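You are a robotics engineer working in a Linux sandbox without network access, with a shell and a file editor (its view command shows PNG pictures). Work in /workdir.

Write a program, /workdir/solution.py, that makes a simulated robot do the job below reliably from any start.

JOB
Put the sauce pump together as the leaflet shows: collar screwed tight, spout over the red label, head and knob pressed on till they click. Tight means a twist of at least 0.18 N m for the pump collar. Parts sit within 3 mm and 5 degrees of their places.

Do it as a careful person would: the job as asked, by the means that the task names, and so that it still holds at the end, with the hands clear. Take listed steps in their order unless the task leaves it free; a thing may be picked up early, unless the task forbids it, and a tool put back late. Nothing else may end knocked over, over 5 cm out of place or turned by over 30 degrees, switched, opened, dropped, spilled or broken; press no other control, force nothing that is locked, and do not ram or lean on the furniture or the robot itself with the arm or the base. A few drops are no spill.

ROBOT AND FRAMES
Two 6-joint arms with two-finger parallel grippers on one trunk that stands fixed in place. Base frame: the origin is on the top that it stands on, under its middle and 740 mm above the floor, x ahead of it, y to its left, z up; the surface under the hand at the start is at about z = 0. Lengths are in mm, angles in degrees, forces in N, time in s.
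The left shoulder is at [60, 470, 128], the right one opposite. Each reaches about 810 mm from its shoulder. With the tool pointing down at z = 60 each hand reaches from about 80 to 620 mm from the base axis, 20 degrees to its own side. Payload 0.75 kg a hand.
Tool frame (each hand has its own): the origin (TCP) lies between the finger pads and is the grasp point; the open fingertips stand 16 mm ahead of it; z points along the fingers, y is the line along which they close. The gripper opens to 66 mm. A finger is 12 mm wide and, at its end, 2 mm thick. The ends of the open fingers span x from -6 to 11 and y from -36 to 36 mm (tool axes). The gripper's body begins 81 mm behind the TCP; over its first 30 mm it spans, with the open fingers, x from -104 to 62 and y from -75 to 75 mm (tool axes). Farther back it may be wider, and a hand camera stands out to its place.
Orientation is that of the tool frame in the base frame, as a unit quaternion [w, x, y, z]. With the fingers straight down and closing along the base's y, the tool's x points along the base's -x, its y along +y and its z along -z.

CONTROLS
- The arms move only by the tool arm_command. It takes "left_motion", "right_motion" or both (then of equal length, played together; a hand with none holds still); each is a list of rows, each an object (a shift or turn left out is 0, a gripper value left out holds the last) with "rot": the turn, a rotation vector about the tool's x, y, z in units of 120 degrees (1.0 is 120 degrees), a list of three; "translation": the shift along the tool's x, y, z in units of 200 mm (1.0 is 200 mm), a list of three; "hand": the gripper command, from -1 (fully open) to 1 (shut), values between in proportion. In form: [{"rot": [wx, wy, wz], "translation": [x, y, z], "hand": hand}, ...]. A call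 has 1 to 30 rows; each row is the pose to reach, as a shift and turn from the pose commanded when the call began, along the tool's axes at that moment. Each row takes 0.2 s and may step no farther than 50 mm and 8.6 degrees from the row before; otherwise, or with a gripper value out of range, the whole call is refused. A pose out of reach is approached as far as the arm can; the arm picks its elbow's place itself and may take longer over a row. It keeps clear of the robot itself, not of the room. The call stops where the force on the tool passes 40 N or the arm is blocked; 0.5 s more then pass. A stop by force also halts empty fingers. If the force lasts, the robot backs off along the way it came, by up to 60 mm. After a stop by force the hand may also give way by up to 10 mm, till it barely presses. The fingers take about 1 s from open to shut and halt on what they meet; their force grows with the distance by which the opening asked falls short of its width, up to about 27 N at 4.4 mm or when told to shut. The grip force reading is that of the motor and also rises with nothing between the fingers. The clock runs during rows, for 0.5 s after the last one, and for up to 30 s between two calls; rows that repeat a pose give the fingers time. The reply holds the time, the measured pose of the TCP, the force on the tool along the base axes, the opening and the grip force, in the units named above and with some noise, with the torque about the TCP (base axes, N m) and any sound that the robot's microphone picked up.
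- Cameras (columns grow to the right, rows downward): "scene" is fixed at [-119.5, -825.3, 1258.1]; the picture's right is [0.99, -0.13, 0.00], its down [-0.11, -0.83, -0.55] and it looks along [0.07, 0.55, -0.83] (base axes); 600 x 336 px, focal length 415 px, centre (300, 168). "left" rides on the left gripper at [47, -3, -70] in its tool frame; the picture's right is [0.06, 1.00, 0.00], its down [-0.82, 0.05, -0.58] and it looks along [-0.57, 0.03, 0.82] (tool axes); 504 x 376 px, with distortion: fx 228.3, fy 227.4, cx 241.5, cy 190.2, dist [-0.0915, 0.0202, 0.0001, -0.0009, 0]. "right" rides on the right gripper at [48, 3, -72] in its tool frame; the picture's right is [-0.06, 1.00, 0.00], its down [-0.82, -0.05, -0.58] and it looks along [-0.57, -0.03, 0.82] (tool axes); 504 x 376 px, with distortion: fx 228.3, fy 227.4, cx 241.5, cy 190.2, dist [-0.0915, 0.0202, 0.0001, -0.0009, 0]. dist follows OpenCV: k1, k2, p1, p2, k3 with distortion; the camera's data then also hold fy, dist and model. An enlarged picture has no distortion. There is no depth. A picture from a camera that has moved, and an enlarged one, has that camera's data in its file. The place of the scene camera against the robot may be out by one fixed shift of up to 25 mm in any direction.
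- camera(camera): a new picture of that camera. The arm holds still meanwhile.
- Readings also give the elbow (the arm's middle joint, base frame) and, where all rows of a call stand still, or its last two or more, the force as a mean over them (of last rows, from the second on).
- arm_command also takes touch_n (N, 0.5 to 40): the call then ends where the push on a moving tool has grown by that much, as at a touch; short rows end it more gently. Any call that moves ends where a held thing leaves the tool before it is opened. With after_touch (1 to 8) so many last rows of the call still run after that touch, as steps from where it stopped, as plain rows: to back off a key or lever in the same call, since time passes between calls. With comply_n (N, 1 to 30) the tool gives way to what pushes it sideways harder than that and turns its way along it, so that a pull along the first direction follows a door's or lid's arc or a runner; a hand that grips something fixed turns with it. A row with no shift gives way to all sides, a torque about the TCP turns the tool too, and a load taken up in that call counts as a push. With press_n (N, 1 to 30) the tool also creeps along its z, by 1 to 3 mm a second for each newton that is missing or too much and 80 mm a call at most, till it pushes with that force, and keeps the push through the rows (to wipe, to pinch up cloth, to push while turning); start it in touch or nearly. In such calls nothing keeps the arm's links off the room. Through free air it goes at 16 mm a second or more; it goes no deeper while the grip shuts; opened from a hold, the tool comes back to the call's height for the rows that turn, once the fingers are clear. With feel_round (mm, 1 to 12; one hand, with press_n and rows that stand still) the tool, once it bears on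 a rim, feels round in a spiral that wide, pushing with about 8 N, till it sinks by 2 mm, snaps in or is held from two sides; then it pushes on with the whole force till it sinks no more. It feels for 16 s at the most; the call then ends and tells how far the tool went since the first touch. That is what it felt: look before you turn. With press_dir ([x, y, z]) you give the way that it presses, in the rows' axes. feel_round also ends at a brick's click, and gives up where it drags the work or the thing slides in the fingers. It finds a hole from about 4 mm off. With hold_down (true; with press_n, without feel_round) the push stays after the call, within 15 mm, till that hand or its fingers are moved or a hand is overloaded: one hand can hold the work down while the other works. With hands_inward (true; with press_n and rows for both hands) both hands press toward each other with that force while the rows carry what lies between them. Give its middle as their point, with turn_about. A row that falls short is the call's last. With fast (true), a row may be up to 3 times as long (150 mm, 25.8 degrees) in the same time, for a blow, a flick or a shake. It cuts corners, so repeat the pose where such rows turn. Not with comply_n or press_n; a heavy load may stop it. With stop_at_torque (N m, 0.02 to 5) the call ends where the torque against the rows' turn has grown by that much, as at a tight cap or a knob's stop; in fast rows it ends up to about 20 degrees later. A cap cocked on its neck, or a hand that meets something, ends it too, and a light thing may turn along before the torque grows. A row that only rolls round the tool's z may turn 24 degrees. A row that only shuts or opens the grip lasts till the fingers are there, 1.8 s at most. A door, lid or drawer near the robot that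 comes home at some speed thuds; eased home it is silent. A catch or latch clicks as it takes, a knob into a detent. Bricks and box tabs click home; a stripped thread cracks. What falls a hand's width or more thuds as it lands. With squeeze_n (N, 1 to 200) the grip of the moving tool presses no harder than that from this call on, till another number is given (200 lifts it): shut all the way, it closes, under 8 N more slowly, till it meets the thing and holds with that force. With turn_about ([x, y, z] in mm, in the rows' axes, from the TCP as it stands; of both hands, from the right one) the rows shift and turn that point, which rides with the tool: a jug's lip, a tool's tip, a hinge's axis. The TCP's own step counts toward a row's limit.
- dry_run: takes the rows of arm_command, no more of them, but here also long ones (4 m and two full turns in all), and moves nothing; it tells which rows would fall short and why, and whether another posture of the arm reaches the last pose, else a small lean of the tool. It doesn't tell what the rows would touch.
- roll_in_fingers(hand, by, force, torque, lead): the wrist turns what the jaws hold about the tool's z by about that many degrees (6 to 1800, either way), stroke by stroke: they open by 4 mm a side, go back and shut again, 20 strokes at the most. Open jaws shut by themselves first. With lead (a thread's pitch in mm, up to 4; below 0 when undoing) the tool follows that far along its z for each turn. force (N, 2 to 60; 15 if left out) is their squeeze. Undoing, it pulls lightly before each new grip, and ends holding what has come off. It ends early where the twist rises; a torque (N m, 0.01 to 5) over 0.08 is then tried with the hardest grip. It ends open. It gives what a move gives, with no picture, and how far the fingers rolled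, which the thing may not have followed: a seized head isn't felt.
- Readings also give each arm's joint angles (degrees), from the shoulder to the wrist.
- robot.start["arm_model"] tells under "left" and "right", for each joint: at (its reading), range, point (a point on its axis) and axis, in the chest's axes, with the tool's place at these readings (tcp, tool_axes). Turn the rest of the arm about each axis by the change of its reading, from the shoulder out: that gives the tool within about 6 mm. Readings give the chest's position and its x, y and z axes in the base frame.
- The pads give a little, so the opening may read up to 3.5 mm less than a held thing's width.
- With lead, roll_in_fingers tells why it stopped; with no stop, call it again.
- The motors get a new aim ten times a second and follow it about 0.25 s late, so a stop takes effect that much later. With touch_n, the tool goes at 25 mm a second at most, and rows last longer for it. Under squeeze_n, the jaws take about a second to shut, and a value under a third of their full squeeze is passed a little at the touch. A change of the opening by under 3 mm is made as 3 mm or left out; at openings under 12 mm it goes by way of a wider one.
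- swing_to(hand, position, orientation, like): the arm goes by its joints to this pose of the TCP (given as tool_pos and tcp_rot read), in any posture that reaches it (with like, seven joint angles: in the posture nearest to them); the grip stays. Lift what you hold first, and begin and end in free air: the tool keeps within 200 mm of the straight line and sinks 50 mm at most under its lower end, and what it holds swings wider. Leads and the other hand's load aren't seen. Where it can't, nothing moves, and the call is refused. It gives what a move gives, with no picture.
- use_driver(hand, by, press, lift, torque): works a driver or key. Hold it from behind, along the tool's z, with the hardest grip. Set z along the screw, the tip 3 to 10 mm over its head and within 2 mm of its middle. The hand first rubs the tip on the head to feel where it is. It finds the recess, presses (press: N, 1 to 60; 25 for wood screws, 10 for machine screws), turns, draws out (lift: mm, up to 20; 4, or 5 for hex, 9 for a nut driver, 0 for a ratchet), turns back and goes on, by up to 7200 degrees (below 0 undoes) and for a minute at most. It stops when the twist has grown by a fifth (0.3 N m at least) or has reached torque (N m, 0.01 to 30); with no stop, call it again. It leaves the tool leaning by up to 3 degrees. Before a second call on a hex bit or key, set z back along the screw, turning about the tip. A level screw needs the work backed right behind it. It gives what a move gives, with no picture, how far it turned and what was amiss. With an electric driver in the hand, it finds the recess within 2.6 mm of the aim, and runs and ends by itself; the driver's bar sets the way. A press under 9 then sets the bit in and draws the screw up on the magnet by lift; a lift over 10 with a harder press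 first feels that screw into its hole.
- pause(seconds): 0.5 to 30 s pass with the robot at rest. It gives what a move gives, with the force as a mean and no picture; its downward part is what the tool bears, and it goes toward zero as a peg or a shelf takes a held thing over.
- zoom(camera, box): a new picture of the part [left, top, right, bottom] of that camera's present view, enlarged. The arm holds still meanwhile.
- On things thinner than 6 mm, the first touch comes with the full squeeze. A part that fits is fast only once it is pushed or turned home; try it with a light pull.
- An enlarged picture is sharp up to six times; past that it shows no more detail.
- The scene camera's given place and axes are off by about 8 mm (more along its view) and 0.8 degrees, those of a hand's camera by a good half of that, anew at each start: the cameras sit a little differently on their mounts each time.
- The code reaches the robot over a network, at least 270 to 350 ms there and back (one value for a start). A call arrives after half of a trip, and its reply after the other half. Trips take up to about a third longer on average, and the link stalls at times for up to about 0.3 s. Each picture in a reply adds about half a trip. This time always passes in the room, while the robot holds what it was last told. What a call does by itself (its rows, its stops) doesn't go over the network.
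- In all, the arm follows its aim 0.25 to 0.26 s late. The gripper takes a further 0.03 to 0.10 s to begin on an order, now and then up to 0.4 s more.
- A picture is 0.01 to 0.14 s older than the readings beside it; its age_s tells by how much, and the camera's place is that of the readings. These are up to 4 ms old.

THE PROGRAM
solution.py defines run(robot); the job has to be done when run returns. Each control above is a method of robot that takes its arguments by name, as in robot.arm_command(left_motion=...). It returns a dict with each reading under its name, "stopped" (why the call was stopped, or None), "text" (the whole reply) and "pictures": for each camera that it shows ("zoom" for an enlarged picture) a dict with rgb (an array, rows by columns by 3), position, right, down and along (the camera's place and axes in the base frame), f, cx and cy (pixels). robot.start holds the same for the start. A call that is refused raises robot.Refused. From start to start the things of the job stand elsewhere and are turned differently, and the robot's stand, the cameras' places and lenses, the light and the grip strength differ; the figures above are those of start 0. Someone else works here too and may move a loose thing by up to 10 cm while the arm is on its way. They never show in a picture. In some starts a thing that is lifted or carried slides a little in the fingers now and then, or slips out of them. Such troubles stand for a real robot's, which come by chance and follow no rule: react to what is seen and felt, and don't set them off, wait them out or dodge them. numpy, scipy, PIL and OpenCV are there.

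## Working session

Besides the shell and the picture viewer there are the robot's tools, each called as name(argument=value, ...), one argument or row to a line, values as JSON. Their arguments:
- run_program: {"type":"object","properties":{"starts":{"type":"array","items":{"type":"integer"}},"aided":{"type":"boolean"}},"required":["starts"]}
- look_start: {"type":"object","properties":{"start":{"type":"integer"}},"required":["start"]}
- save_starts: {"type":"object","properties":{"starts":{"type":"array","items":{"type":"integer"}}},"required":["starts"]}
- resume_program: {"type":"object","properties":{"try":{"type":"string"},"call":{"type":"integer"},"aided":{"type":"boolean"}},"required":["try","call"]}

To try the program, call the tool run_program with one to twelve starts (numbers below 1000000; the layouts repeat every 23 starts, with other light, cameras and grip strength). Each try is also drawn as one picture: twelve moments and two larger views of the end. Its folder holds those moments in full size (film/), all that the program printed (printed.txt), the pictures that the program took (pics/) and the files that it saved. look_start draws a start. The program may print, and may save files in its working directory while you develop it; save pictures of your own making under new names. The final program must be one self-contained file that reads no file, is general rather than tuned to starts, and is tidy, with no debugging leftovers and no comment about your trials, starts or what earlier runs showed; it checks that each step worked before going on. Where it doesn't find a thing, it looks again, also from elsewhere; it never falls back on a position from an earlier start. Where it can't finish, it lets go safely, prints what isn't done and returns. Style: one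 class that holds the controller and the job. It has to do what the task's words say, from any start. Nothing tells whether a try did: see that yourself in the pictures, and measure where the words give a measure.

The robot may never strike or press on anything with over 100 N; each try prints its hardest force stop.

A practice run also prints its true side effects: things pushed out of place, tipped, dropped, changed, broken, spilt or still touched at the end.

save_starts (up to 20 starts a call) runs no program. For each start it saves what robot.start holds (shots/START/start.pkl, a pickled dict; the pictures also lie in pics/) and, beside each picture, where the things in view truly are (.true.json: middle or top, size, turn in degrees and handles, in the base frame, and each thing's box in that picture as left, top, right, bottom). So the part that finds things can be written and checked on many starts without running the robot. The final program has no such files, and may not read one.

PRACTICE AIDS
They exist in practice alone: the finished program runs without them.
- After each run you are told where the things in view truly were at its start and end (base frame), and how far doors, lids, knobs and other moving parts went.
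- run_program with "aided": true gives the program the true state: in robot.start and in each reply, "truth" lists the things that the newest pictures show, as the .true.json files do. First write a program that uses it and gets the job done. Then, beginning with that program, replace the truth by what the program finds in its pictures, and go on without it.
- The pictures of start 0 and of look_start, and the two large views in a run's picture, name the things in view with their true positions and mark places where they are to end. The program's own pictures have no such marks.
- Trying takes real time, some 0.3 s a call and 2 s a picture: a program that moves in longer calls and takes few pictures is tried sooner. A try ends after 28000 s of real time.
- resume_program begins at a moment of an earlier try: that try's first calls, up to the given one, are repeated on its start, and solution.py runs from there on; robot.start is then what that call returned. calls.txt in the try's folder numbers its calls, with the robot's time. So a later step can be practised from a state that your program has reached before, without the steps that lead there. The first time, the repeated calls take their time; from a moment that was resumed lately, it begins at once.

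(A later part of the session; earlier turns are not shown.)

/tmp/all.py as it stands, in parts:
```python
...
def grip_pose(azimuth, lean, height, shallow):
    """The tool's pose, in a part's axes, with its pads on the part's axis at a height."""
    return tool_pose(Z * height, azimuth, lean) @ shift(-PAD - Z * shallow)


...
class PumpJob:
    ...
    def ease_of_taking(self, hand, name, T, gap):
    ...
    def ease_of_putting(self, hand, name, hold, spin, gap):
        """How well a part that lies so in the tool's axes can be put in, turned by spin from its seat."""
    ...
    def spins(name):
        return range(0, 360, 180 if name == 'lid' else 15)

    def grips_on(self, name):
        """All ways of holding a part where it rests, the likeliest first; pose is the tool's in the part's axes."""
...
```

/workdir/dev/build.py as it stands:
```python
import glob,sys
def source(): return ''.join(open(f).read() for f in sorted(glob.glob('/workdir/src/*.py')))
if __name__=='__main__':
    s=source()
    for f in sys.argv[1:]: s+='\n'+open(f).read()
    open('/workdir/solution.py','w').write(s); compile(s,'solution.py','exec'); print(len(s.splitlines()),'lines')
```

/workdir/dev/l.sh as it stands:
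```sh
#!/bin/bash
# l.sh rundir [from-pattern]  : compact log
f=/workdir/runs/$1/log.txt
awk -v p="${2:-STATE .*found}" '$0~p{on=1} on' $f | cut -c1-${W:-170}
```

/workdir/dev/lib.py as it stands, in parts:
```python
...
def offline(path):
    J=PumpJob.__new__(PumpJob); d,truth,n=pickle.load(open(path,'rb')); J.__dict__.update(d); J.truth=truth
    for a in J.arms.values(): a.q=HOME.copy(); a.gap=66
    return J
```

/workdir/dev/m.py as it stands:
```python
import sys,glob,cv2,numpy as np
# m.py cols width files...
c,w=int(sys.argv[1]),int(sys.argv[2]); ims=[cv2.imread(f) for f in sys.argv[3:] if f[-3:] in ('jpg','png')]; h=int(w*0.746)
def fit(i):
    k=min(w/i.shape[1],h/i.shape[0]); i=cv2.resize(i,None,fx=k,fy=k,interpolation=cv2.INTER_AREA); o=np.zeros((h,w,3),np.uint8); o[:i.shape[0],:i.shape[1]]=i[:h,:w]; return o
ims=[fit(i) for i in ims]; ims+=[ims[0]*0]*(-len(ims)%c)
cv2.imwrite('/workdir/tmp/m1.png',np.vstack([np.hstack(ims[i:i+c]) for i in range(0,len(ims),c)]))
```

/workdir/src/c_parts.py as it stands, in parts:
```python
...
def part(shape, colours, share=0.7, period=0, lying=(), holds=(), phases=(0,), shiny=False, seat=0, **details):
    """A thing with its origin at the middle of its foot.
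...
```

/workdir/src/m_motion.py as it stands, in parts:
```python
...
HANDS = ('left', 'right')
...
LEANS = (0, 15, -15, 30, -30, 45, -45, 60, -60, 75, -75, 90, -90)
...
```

```bash
cd /workdir && ls tmp/lf_* | head -40 | tr '\n' ' '; python3 dev/m.py 3 600 tmp/lf_16.jpg tmp/lf_18.jpg tmp/lf_22.jpg tmp/lf_00.jpg tmp/lf_03.jpg tmp/lf_14.jpg; tail -3 tmp/mon.txt
```

```text
tmp/lf_00.jpg tmp/lf_01.jpg tmp/lf_02.jpg tmp/lf_03.jpg tmp/lf_04.jpg tmp/lf_05.jpg tmp/lf_06.jpg tmp/lf_07.jpg tmp/lf_08.jpg tmp/lf_09.jpg tmp/lf_10.jpg tmp/lf_11.jpg tmp/lf_12.jpg tmp/lf_13.jpg tmp/lf_14.jpg tmp/lf_15.jpg tmp/lf_16.jpg tmp/lf_17.jpg tmp/lf_18.jpg tmp/lf_19.jpg tmp/lf_20.jpg tmp/lf_21.jpg tmp/lf_22.jpg tmp/lf_23.jpg tmp/lf_24.jpg tmp/lf_25.jpg 19:52:32 3.12 1.89 0.81 722 3262
19:53:32 2.55 1.96 0.91 724 3260
19:54:32 1.31 1.74 0.90 358 3626
```

View /workdir/tmp/m1.png

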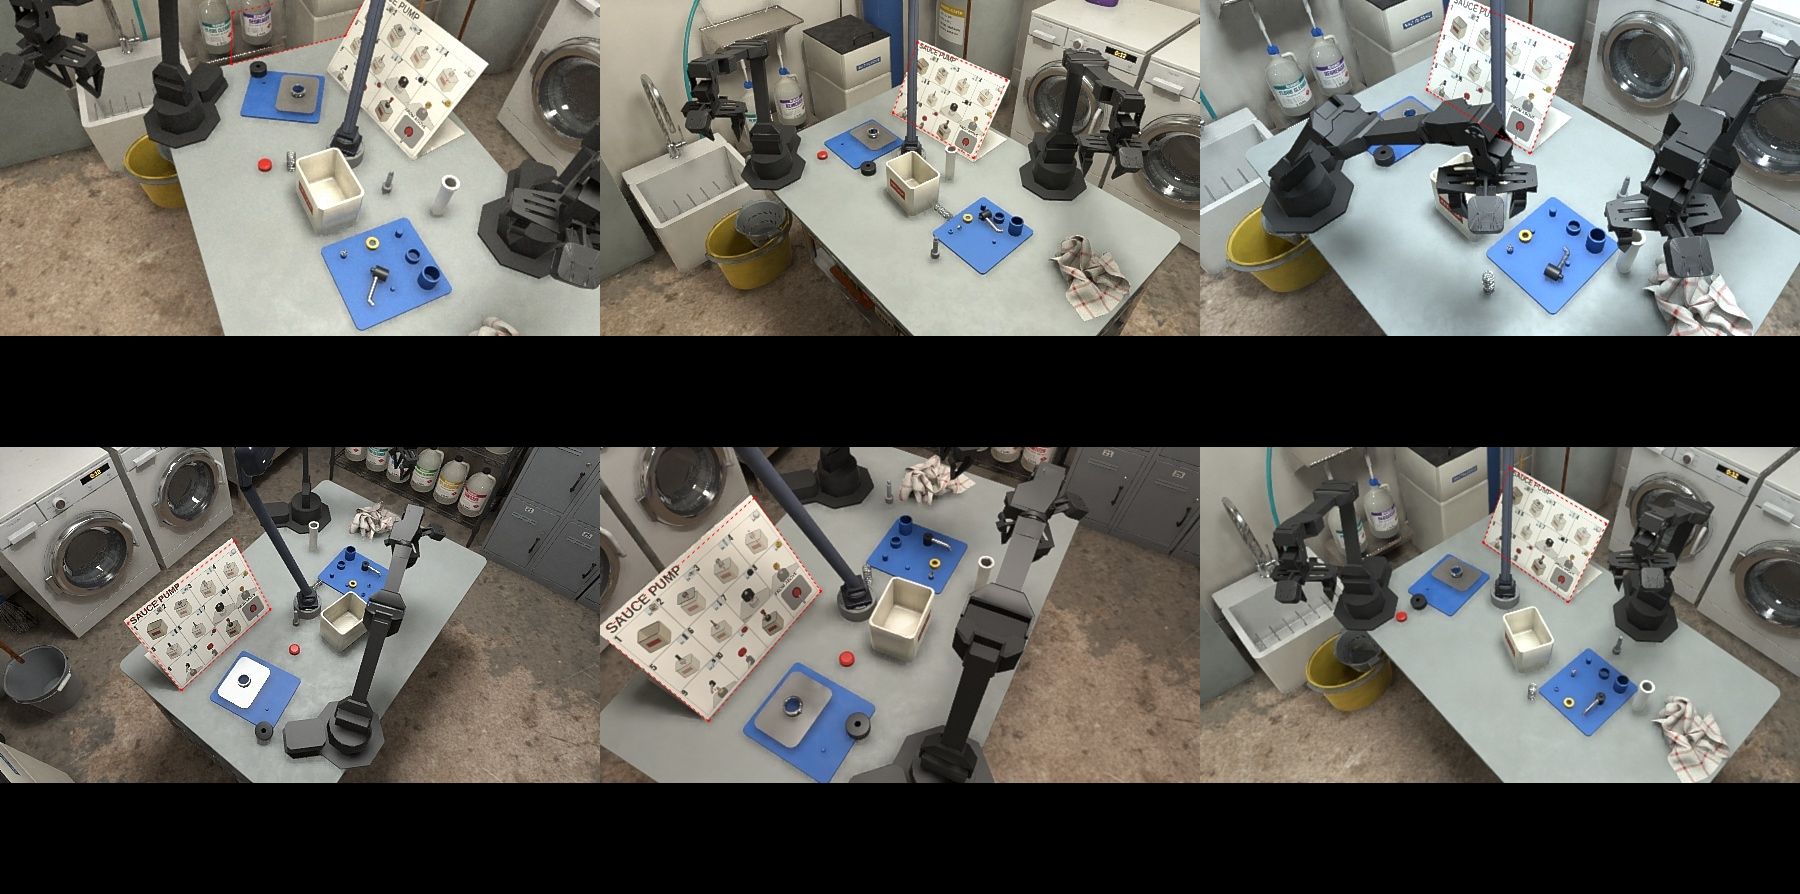

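```bash
cd /workdir && ls runs/029_start37/state* | tr '\n' ' '; dev/l.sh 029_start37 'STATE .*_head' | head -40; python3 dev/s.py 029
```

```text
runs/029_start37/state_126_found.pkl runs/029_start37/state_174_lid.pkl runs/029_start37/state_236_cylinder.pkl runs/029_start37/state_286_ball.pkl runs/029_start37/state_336_spring.pkl runs/029_start37/state_379_piston.pkl runs/029_start37/state_534_collar.pkl runs/029_start37/state_625_ring.pkl runs/029_start37/state_707_head.pkl runs/029_start37/state_707_trouble.pkl runs/029_start37/state_709_trouble.pkl runs/029_start37/state_711_trouble.pkl runs/029_start37/state_713_trouble.pkl runs/029_start37/state_715_trouble.pkl runs/029_start37/state_717_trouble.pkl STATE 707_head call 707
  TRUE head ([223.0, 48.0, 208.0], [188.0, 228.0], 19.0, 1)
  TRUE crock ([214.0, 76.0, 60.0], [0.0, 120.0], 18.0, 0)
TROUBLE no hand can take the knob where it lies
cpu 181 mem 700
STATE 707_trouble call 707
TROUBLE no hand can take the knob where it lies
cpu 188 mem 700
STATE 709_trouble call 709
TROUBLE no hand can take the knob where it lies
cpu 196 mem 700
STATE 711_trouble call 711
TROUBLE no hand can take the knob where it lies
cpu 204 mem 700
STATE 713_trouble call 713
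TROUBLE no hand can take the knob where it lies
cpu 212 mem 700
STATE 715_trouble call 715
TROUBLE no hand can take the knob where it lies
cpu 220 mem 700
STATE 717_trouble call 717
END
029_start27 cpu 208 mem 715 lid R (15,21,0) 64 0.87; cylinder L (-60,127,0) 59 0.58; ball L (0,10,0) 35 0.98; ball L (-15,10,3.5) 35 0.65; spring L (0,54,0) 44 1.0; piston L (15,64,0) 34 0.89; collar L (0,15,0) 66.0 0.96; scr left -315 0.0; ring L (0,10.5,0) 48 0.98; head L (90,6,0) 48 0.45; sp0.1; knob R (-60,14,0) 58 0.41; sp0.3; END
029_start37 cpu 220 mem 700 lid R (15,21,0) 64 0.83; cylinder L (45,127,0) 59 0.59; ball L (-30,10,0) 35 0.79; spring L (0,54,0) 44 0.98; piston L (0,64,0) 34 0.98; collar R (-45,15,0) 66.0 0.69; scr right -135 29.9999; ring L (-30,10.5,0) 48 0.74; head L (0,18,0) 48 0.91; sp16.2; sp-0.5; 
   !! no hand can take the knob where it lies @707; 
   !! no hand can take the knob where it lies @709; 
   !! no hand can take the knob where it lies @711; 
   !! no hand can take the knob where it lies @713; 
   !! no hand can take the knob where it lies @715; 
   !! no hand can take the knob where it lies @717; END
029_start44 cpu 142 mem 588 ERR ball [-7.5 -0.2 -7.5]; lid R (0,21,0) 64 0.96; cylinder L (-45,127,0) 59 0.47; 
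   stopped stopped in row 1 (left hand): the force on the tool passed its limit at 59 N (the readings are from af; 
   !! the left hand was stopped @193; 
   !! the cylinder is not home @231; 
   !! the cylinder is not home @270; 
   stopped stopped in row 17 (left hand): the force on the tool passed its limit at 40 N (the readings are from a; 
   !! the cylinder is not home @307; 
   stopped stopped in row 18 (left hand): the force on the tool passed its limit at 40 N (the readings are from a; 
   !! the cylinder is not home @351; 
   !! the cylinder is not home @390; END
029_start46 cpu 477 mem 653 ERR spring None; lid R (0,21,0) 64 0.95; cylinder L (-60,127,0) 59 0.58; ball L (30,10,0) 35 0.79; 
   !! the spring is nowhere to be seen @427; 
   !! the spring is nowhere to be seen @561; 
   !! the spring is nowhere to be seen @722; 
   !! the spring is nowhere to be seen @924; 
   !! the spring is nowhere to be seen @1162; spring L (30,44,0) 44 1.16; 
   !! the spring is not where it was @1311; END
```

```bash
cd /workdir && cat > tmp/g1.py <<'E'
import sys; sys.path.insert(0,'dev')
from lib import *
J=offline('runs/029_start37/state_707_head.pkl')
name='knob'; print(J.places[name].round(1)); print(J.places['crock'][:3,3])
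import collections
ok=collections.defaultdict(list)
for g in J.grips_on(name):
    if g.gap<58: continue
    for h in HANDS:
        e=J.ease_of_taking(h,name,g.part@g.pose,g.gap)
        if e>0.05: ok[h,g.kind].append((g.azimuth,round(e,2)))
for (h,k),v in ok.items():
    hold=inv(grip_pose(0,*k))
    print(h,k,v[:8],'put',round(max(J.ease_of_putting(h,name,hold,s,48) for s in J.spins(name)),2))
for h in HANDS:
    print(h,[(l,round(max(J.ease_of_putting(h,name,inv(grip_pose(0,l,14,0)),s,48) for s in J.spins(name)),2)) for l in LEANS])
E
python3 tmp/g1.py
```

```text
[[   1.     0.    -0.   110. ]
 [  -0.     1.    -0.  -340.6]
 [   0.     0.     1.     0. ]
 [   0.     0.     0.     1. ]]
[220.19  79.27   0.  ]
right (0, 10, 0) [(30, np.float64(0.72)), (45, np.float64(0.73)), (60, np.float64(0.74)), (75, np.float64(0.74)), (90, np.float64(0.73)), (105, np.float64(0.73)), (120, np.float64(0.36))] put 0.0
right (15, 10, 0) [(195, np.float64(0.46)), (210, np.float64(0.94)), (225, np.float64(0.45)), (270, np.float64(0.2)), (285, np.float64(0.76)), (300, np.float64(0.53))] put 0.0
right (-15, 10, 0) [(15, np.float64(0.53)), (30, np.float64(0.99)), (45, np.float64(0.99)), (60, np.float64(1.0)), (75, np.float64(1.0)), (90, np.float64(0.99)), (105, np.float64(0.99)), (120, np.float64(0.62))] put 0.0
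right (0, 14, 0) [(15, np.float64(0.46)), (30, np.float64(0.75)), (45, np.float64(0.76)), (60, np.float64(0.77)), (75, np.float64(0.77)), (90, np.float64(0.76)), (105, np.float64(0.75)), (120, np.float64(0.54))] put 0.0
right (30, 10, 0) [(195, np.float64(0.47)), (210, np.float64(0.49)), (225, np.float64(0.14)), (285, np.float64(0.28)), (300, np.float64(0.42)), (315, np.float64(0.22))] put 1.0
right (-30, 10, 0) [(15, np.float64(0.57)), (30, np.float64(0.99)), (45, np.float64(0.99)), (60, np.float64(1.0)), (75, np.float64(1.0)), (90, np.float64(0.99)), (105, np.float64(0.99)), (120, np.float64(0.67))] put 0.94
right (15, 14, 0) [(195, np.float64(0.57)), (210, np.float64(0.94)), (225, np.float64(0.46)), (270, np.float64(0.21)), (285, np.float64(0.77)), (300, np.float64(0.65))] put 0.0
right (-15, 14, 0) [(15, np.float64(0.61)), (30, np.float64(0.99)), (45, np.float64(0.99)), (60, np.float64(1.0)), (75, np.float64(1.0)), (90, np.float64(0.99)), (105, np.float64(0.99)), (120, np.float64(0.71))] put 0.0
right (0, 10, 3.5) [(15, np.float64(0.46)), (30, np.float64(0.75)), (45, np.float64(0.76)), (60, np.float64(0.76)), (75, np.float64(0.77)), (90, np.float64(0.76)), (105, np.float64(0.75)), (120, np.float64(0.52))] put 0.0
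right (30, 14, 0) [(195, np.float64(0.57)), (210, np.float64(0.51)), (225, np.float64(0.15)), (285, np.float64(0.3)), (300, np.float64(0.49)), (315, np.float64(0.37))] put 1.0
right (-30, 14, 0) [(15, np.float64(0.63)), (30, np.float64(0.99)), (45, np.float64(0.99)), (60, np.float64(1.0)), (75, np.float64(1.0)), (90, np.float64(0.99)), (105, np.float64(0.99)), (120, np.float64(0.71))] put 0.94
right (45, 10, 0) [(195, np.float64(0.26)), (210, np.float64(0.21)), (180, np.float64(0.17)), (300, np.float64(0.17)), (315, np.float64(0.14))] put 0.99
right (-45, 10, 0) [(15, np.float64(0.58)), (30, np.float64(0.99)), (0, np.float64(0.26)), (45, np.float64(0.99)), (60, np.float64(1.0)), (75, np.float64(1.0)), (90, np.float64(0.99))] put 0.94
right (15, 10, 3.5) [(195, np.float64(0.61)), (210, np.float64(0.94)), (225, np.float64(0.45)), (270, np.float64(0.2)), (285, np.float64(0.76)), (300, np.float64(0.7))] put 0.0
right (-15, 10, 3.5) [(15, np.float64(0.66)), (30, np.float64(0.99)), (45, np.float64(0.99)), (60, np.float64(1.0)), (75, np.float64(1.0)), (90, np.float64(0.99)), (105, np.float64(0.99)), (120, np.float64(0.76))] put 0.0
right (0, 14, 3.5) [(15, np.float64(0.58)), (30, np.float64(0.78)), (45, np.float64(0.79)), (60, np.float64(0.79)), (75, np.float64(0.8)), (90, np.float64(0.79)), (105, np.float64(0.78)), (120, np.float64(0.65))] put 0.0
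right (45, 14, 0) [(195, np.float64(0.28)), (210, np.float64(0.23)), (180, np.float64(0.23)), (300, np.float64(0.19)), (315, np.float64(0.18))] put 0.99
right (-45, 14, 0) [(15, np.float64(0.61)), (30, np.float64(0.99)), (0, np.float64(0.37)), (45, np.float64(0.99)), (60, np.float64(1.0)), (75, np.float64(1.0)), (90, np.float64(0.99)), (105, np.float64(0.99))] put 0.94
right (30, 10, 3.5) [(195, np.float64(0.65)), (210, np.float64(0.5)), (180, np.float64(0.39)), (225, np.float64(0.15)), (285, np.float64(0.29)), (300, np.float64(0.55)), (315, np.float64(0.42))] put 1.0
right (-30, 10, 3.5) [(15, np.float64(0.76)), (30, np.float64(0.99)), (0, np.float64(0.41)), (45, np.float64(0.99)), (60, np.float64(1.0)), (75, np.float64(1.0)), (90, np.float64(0.99)), (105, np.float64(0.99))] put 0.94
right (15, 14, 3.5) [(195, np.float64(0.77)), (210, np.float64(0.94)), (180, np.float64(0.44)), (225, np.float64(0.46)), (270, np.float64(0.21)), (285, np.float64(0.77)), (300, np.float64(0.86)), (315, np.float64(0.48))] put 0.0
right (-15, 14, 3.5) [(15, np.float64(0.79)), (30, np.float64(0.99)), (0, np.float64(0.44)), (45, np.float64(0.99)), (60, np.float64(1.0)), (75, np.float64(1.0)), (90, np.float64(0.99)), (105, np.float64(0.99))] put 0.0
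right (30, 14, 3.5) [(195, np.float64(0.73)), (210, np.float64(0.51)), (180, np.float64(0.48)), (225, np.float64(0.15)), (285, np.float64(0.3)), (300, np.float64(0.61)), (315, np.float64(0.51)), (330, np.float64(0.38))] put 1.0
right (-30, 14, 3.5) [(15, np.float64(0.81)), (30, np.float64(0.99)), (0, np.float64(0.5)), (45, np.float64(0.99)), (60, np.float64(1.0)), (75, np.float64(1.0)), (90, np.float64(0.99)), (105, np.float64(0.99))] put 0.94
right (45, 10, 3.5) [(195, np.float64(0.34)), (210, np.float64(0.22)), (180, np.float64(0.27)), (300, np.float64(0.22)), (315, np.float64(0.22))] put 0.99
right (-45, 10, 3.5) [(15, np.float64(0.76)), (30, np.float64(0.99)), (0, np.float64(0.42)), (45, np.float64(0.99)), (60, np.float64(1.0)), (75, np.float64(1.0)), (90, np.float64(0.99)), (105, np.float64(0.99))] put 0.94
right (45, 14, 3.5) [(195, np.float64(0.41)), (210, np.float64(0.23)), (180, np.float64(0.39)), (300, np.float64(0.27)), (315, np.float64(0.31)), (330, np.float64(0.22))] put 0.99
right (-45, 14, 3.5) [(15, np.float64(0.89)), (30, np.float64(0.99)), (0, np.float64(0.59)), (45, np.float64(0.99)), (60, np.float64(1.0)), (75, np.float64(1.0)), (90, np.float64(0.99)), (105, np.float64(0.99))] put 0.94
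left [(0, np.float64(0.99)), (15, np.float64(1.0)), (-15, np.float64(0.96)), (30, np.float64(1.0)), (-30, np.float64(0.96)), (45, np.float64(0.99)), (-45, np.float64(0.95)), (60, np.float64(0.95)), (-60, np.float64(0.95)), (75, np.float64(0.93)), (-75, np.float64(0.95)), (90, np.float64(0.92)), (-90, np.float64(0.94))]
right [(0, 0.0), (15, 0.0), (-15, 0.0), (30, np.float64(1.0)), (-30, np.float64(0.94)), (45, np.float64(0.99)), (-45, np.float64(0.94)), (60, np.float64(0.95)), (-60, np.float64(0.94)), (75, np.float64(0.93)), (-75, np.float64(0.94)), (90, np.float64(0.92)), (-90, np.float64(0.94))]
```

```bash
cd /workdir && cat runs/02[7-9]*/log.txt runs/03*/log.txt 2>/dev/null | grep -E '^  (dry|SHORT)' | sed -E 's/[0-9]+(\.[0-9]+)?/N/g' | cut -c1-220 | sort | uniq -c | sort -rn | head -12; grep -h -E '^(board|mat|crock) \[' runs/029*/log.txt | head -12
```

```text
      6   dry left hand would fall short: row N, N, N, N (row N: the arm would meet the robot's body; short by N mm and N degrees; no clear posture reaches the last pose from here)
      5   dry left hand would fall short: row N, N, N, N, N, N (row N: the arm would meet the robot's body; short by N mm and N degrees; no clear posture reaches the last pose from here)
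      2   dry right hand would fall short: row N (row N: the arm would meet the robot's body; short by N mm and N degrees; no clear posture reaches the last pose from here)
      2   dry left hand would fall short: row N, N, N (row N: the arm would meet the robot's body; short by N mm and N degrees; no clear posture reaches the last pose from here)
board [0.41 0.37 0.15 0.11] [0.76 0.76 0.08]
mat [0.46 0.46 0.17 0.15] [0.86 0.85 0.38]
crock [0.29 0.24 0.2  0.18] [0.78 0.38 0.3 ]
board [0.41 0.4  0.12 0.12] [0.7  0.7  0.36]
mat [0.45 0.44 0.17 0.11] [0.83 0.83 0.12]
crock [0.34 0.19 0.18 0.17] [0.81 0.26 0.23]
board [0.38 0.34 0.19 0.14] [0.74 0.1  0.67]
mat [0.35 0.34 0.19 0.14] [0.66 0.72 0.08]
crock [0.3  0.19 0.18 0.18] [0.7  0.36 0.24]
board [0.34 0.34 0.25 0.21] [0.71 0.71 0.06]
mat [0.46 0.27 0.25 0.23] [0.84 0.83 0.  ]
crock [0.33 0.33 0.32 0.32] [0.8  0.8  0.81]
```

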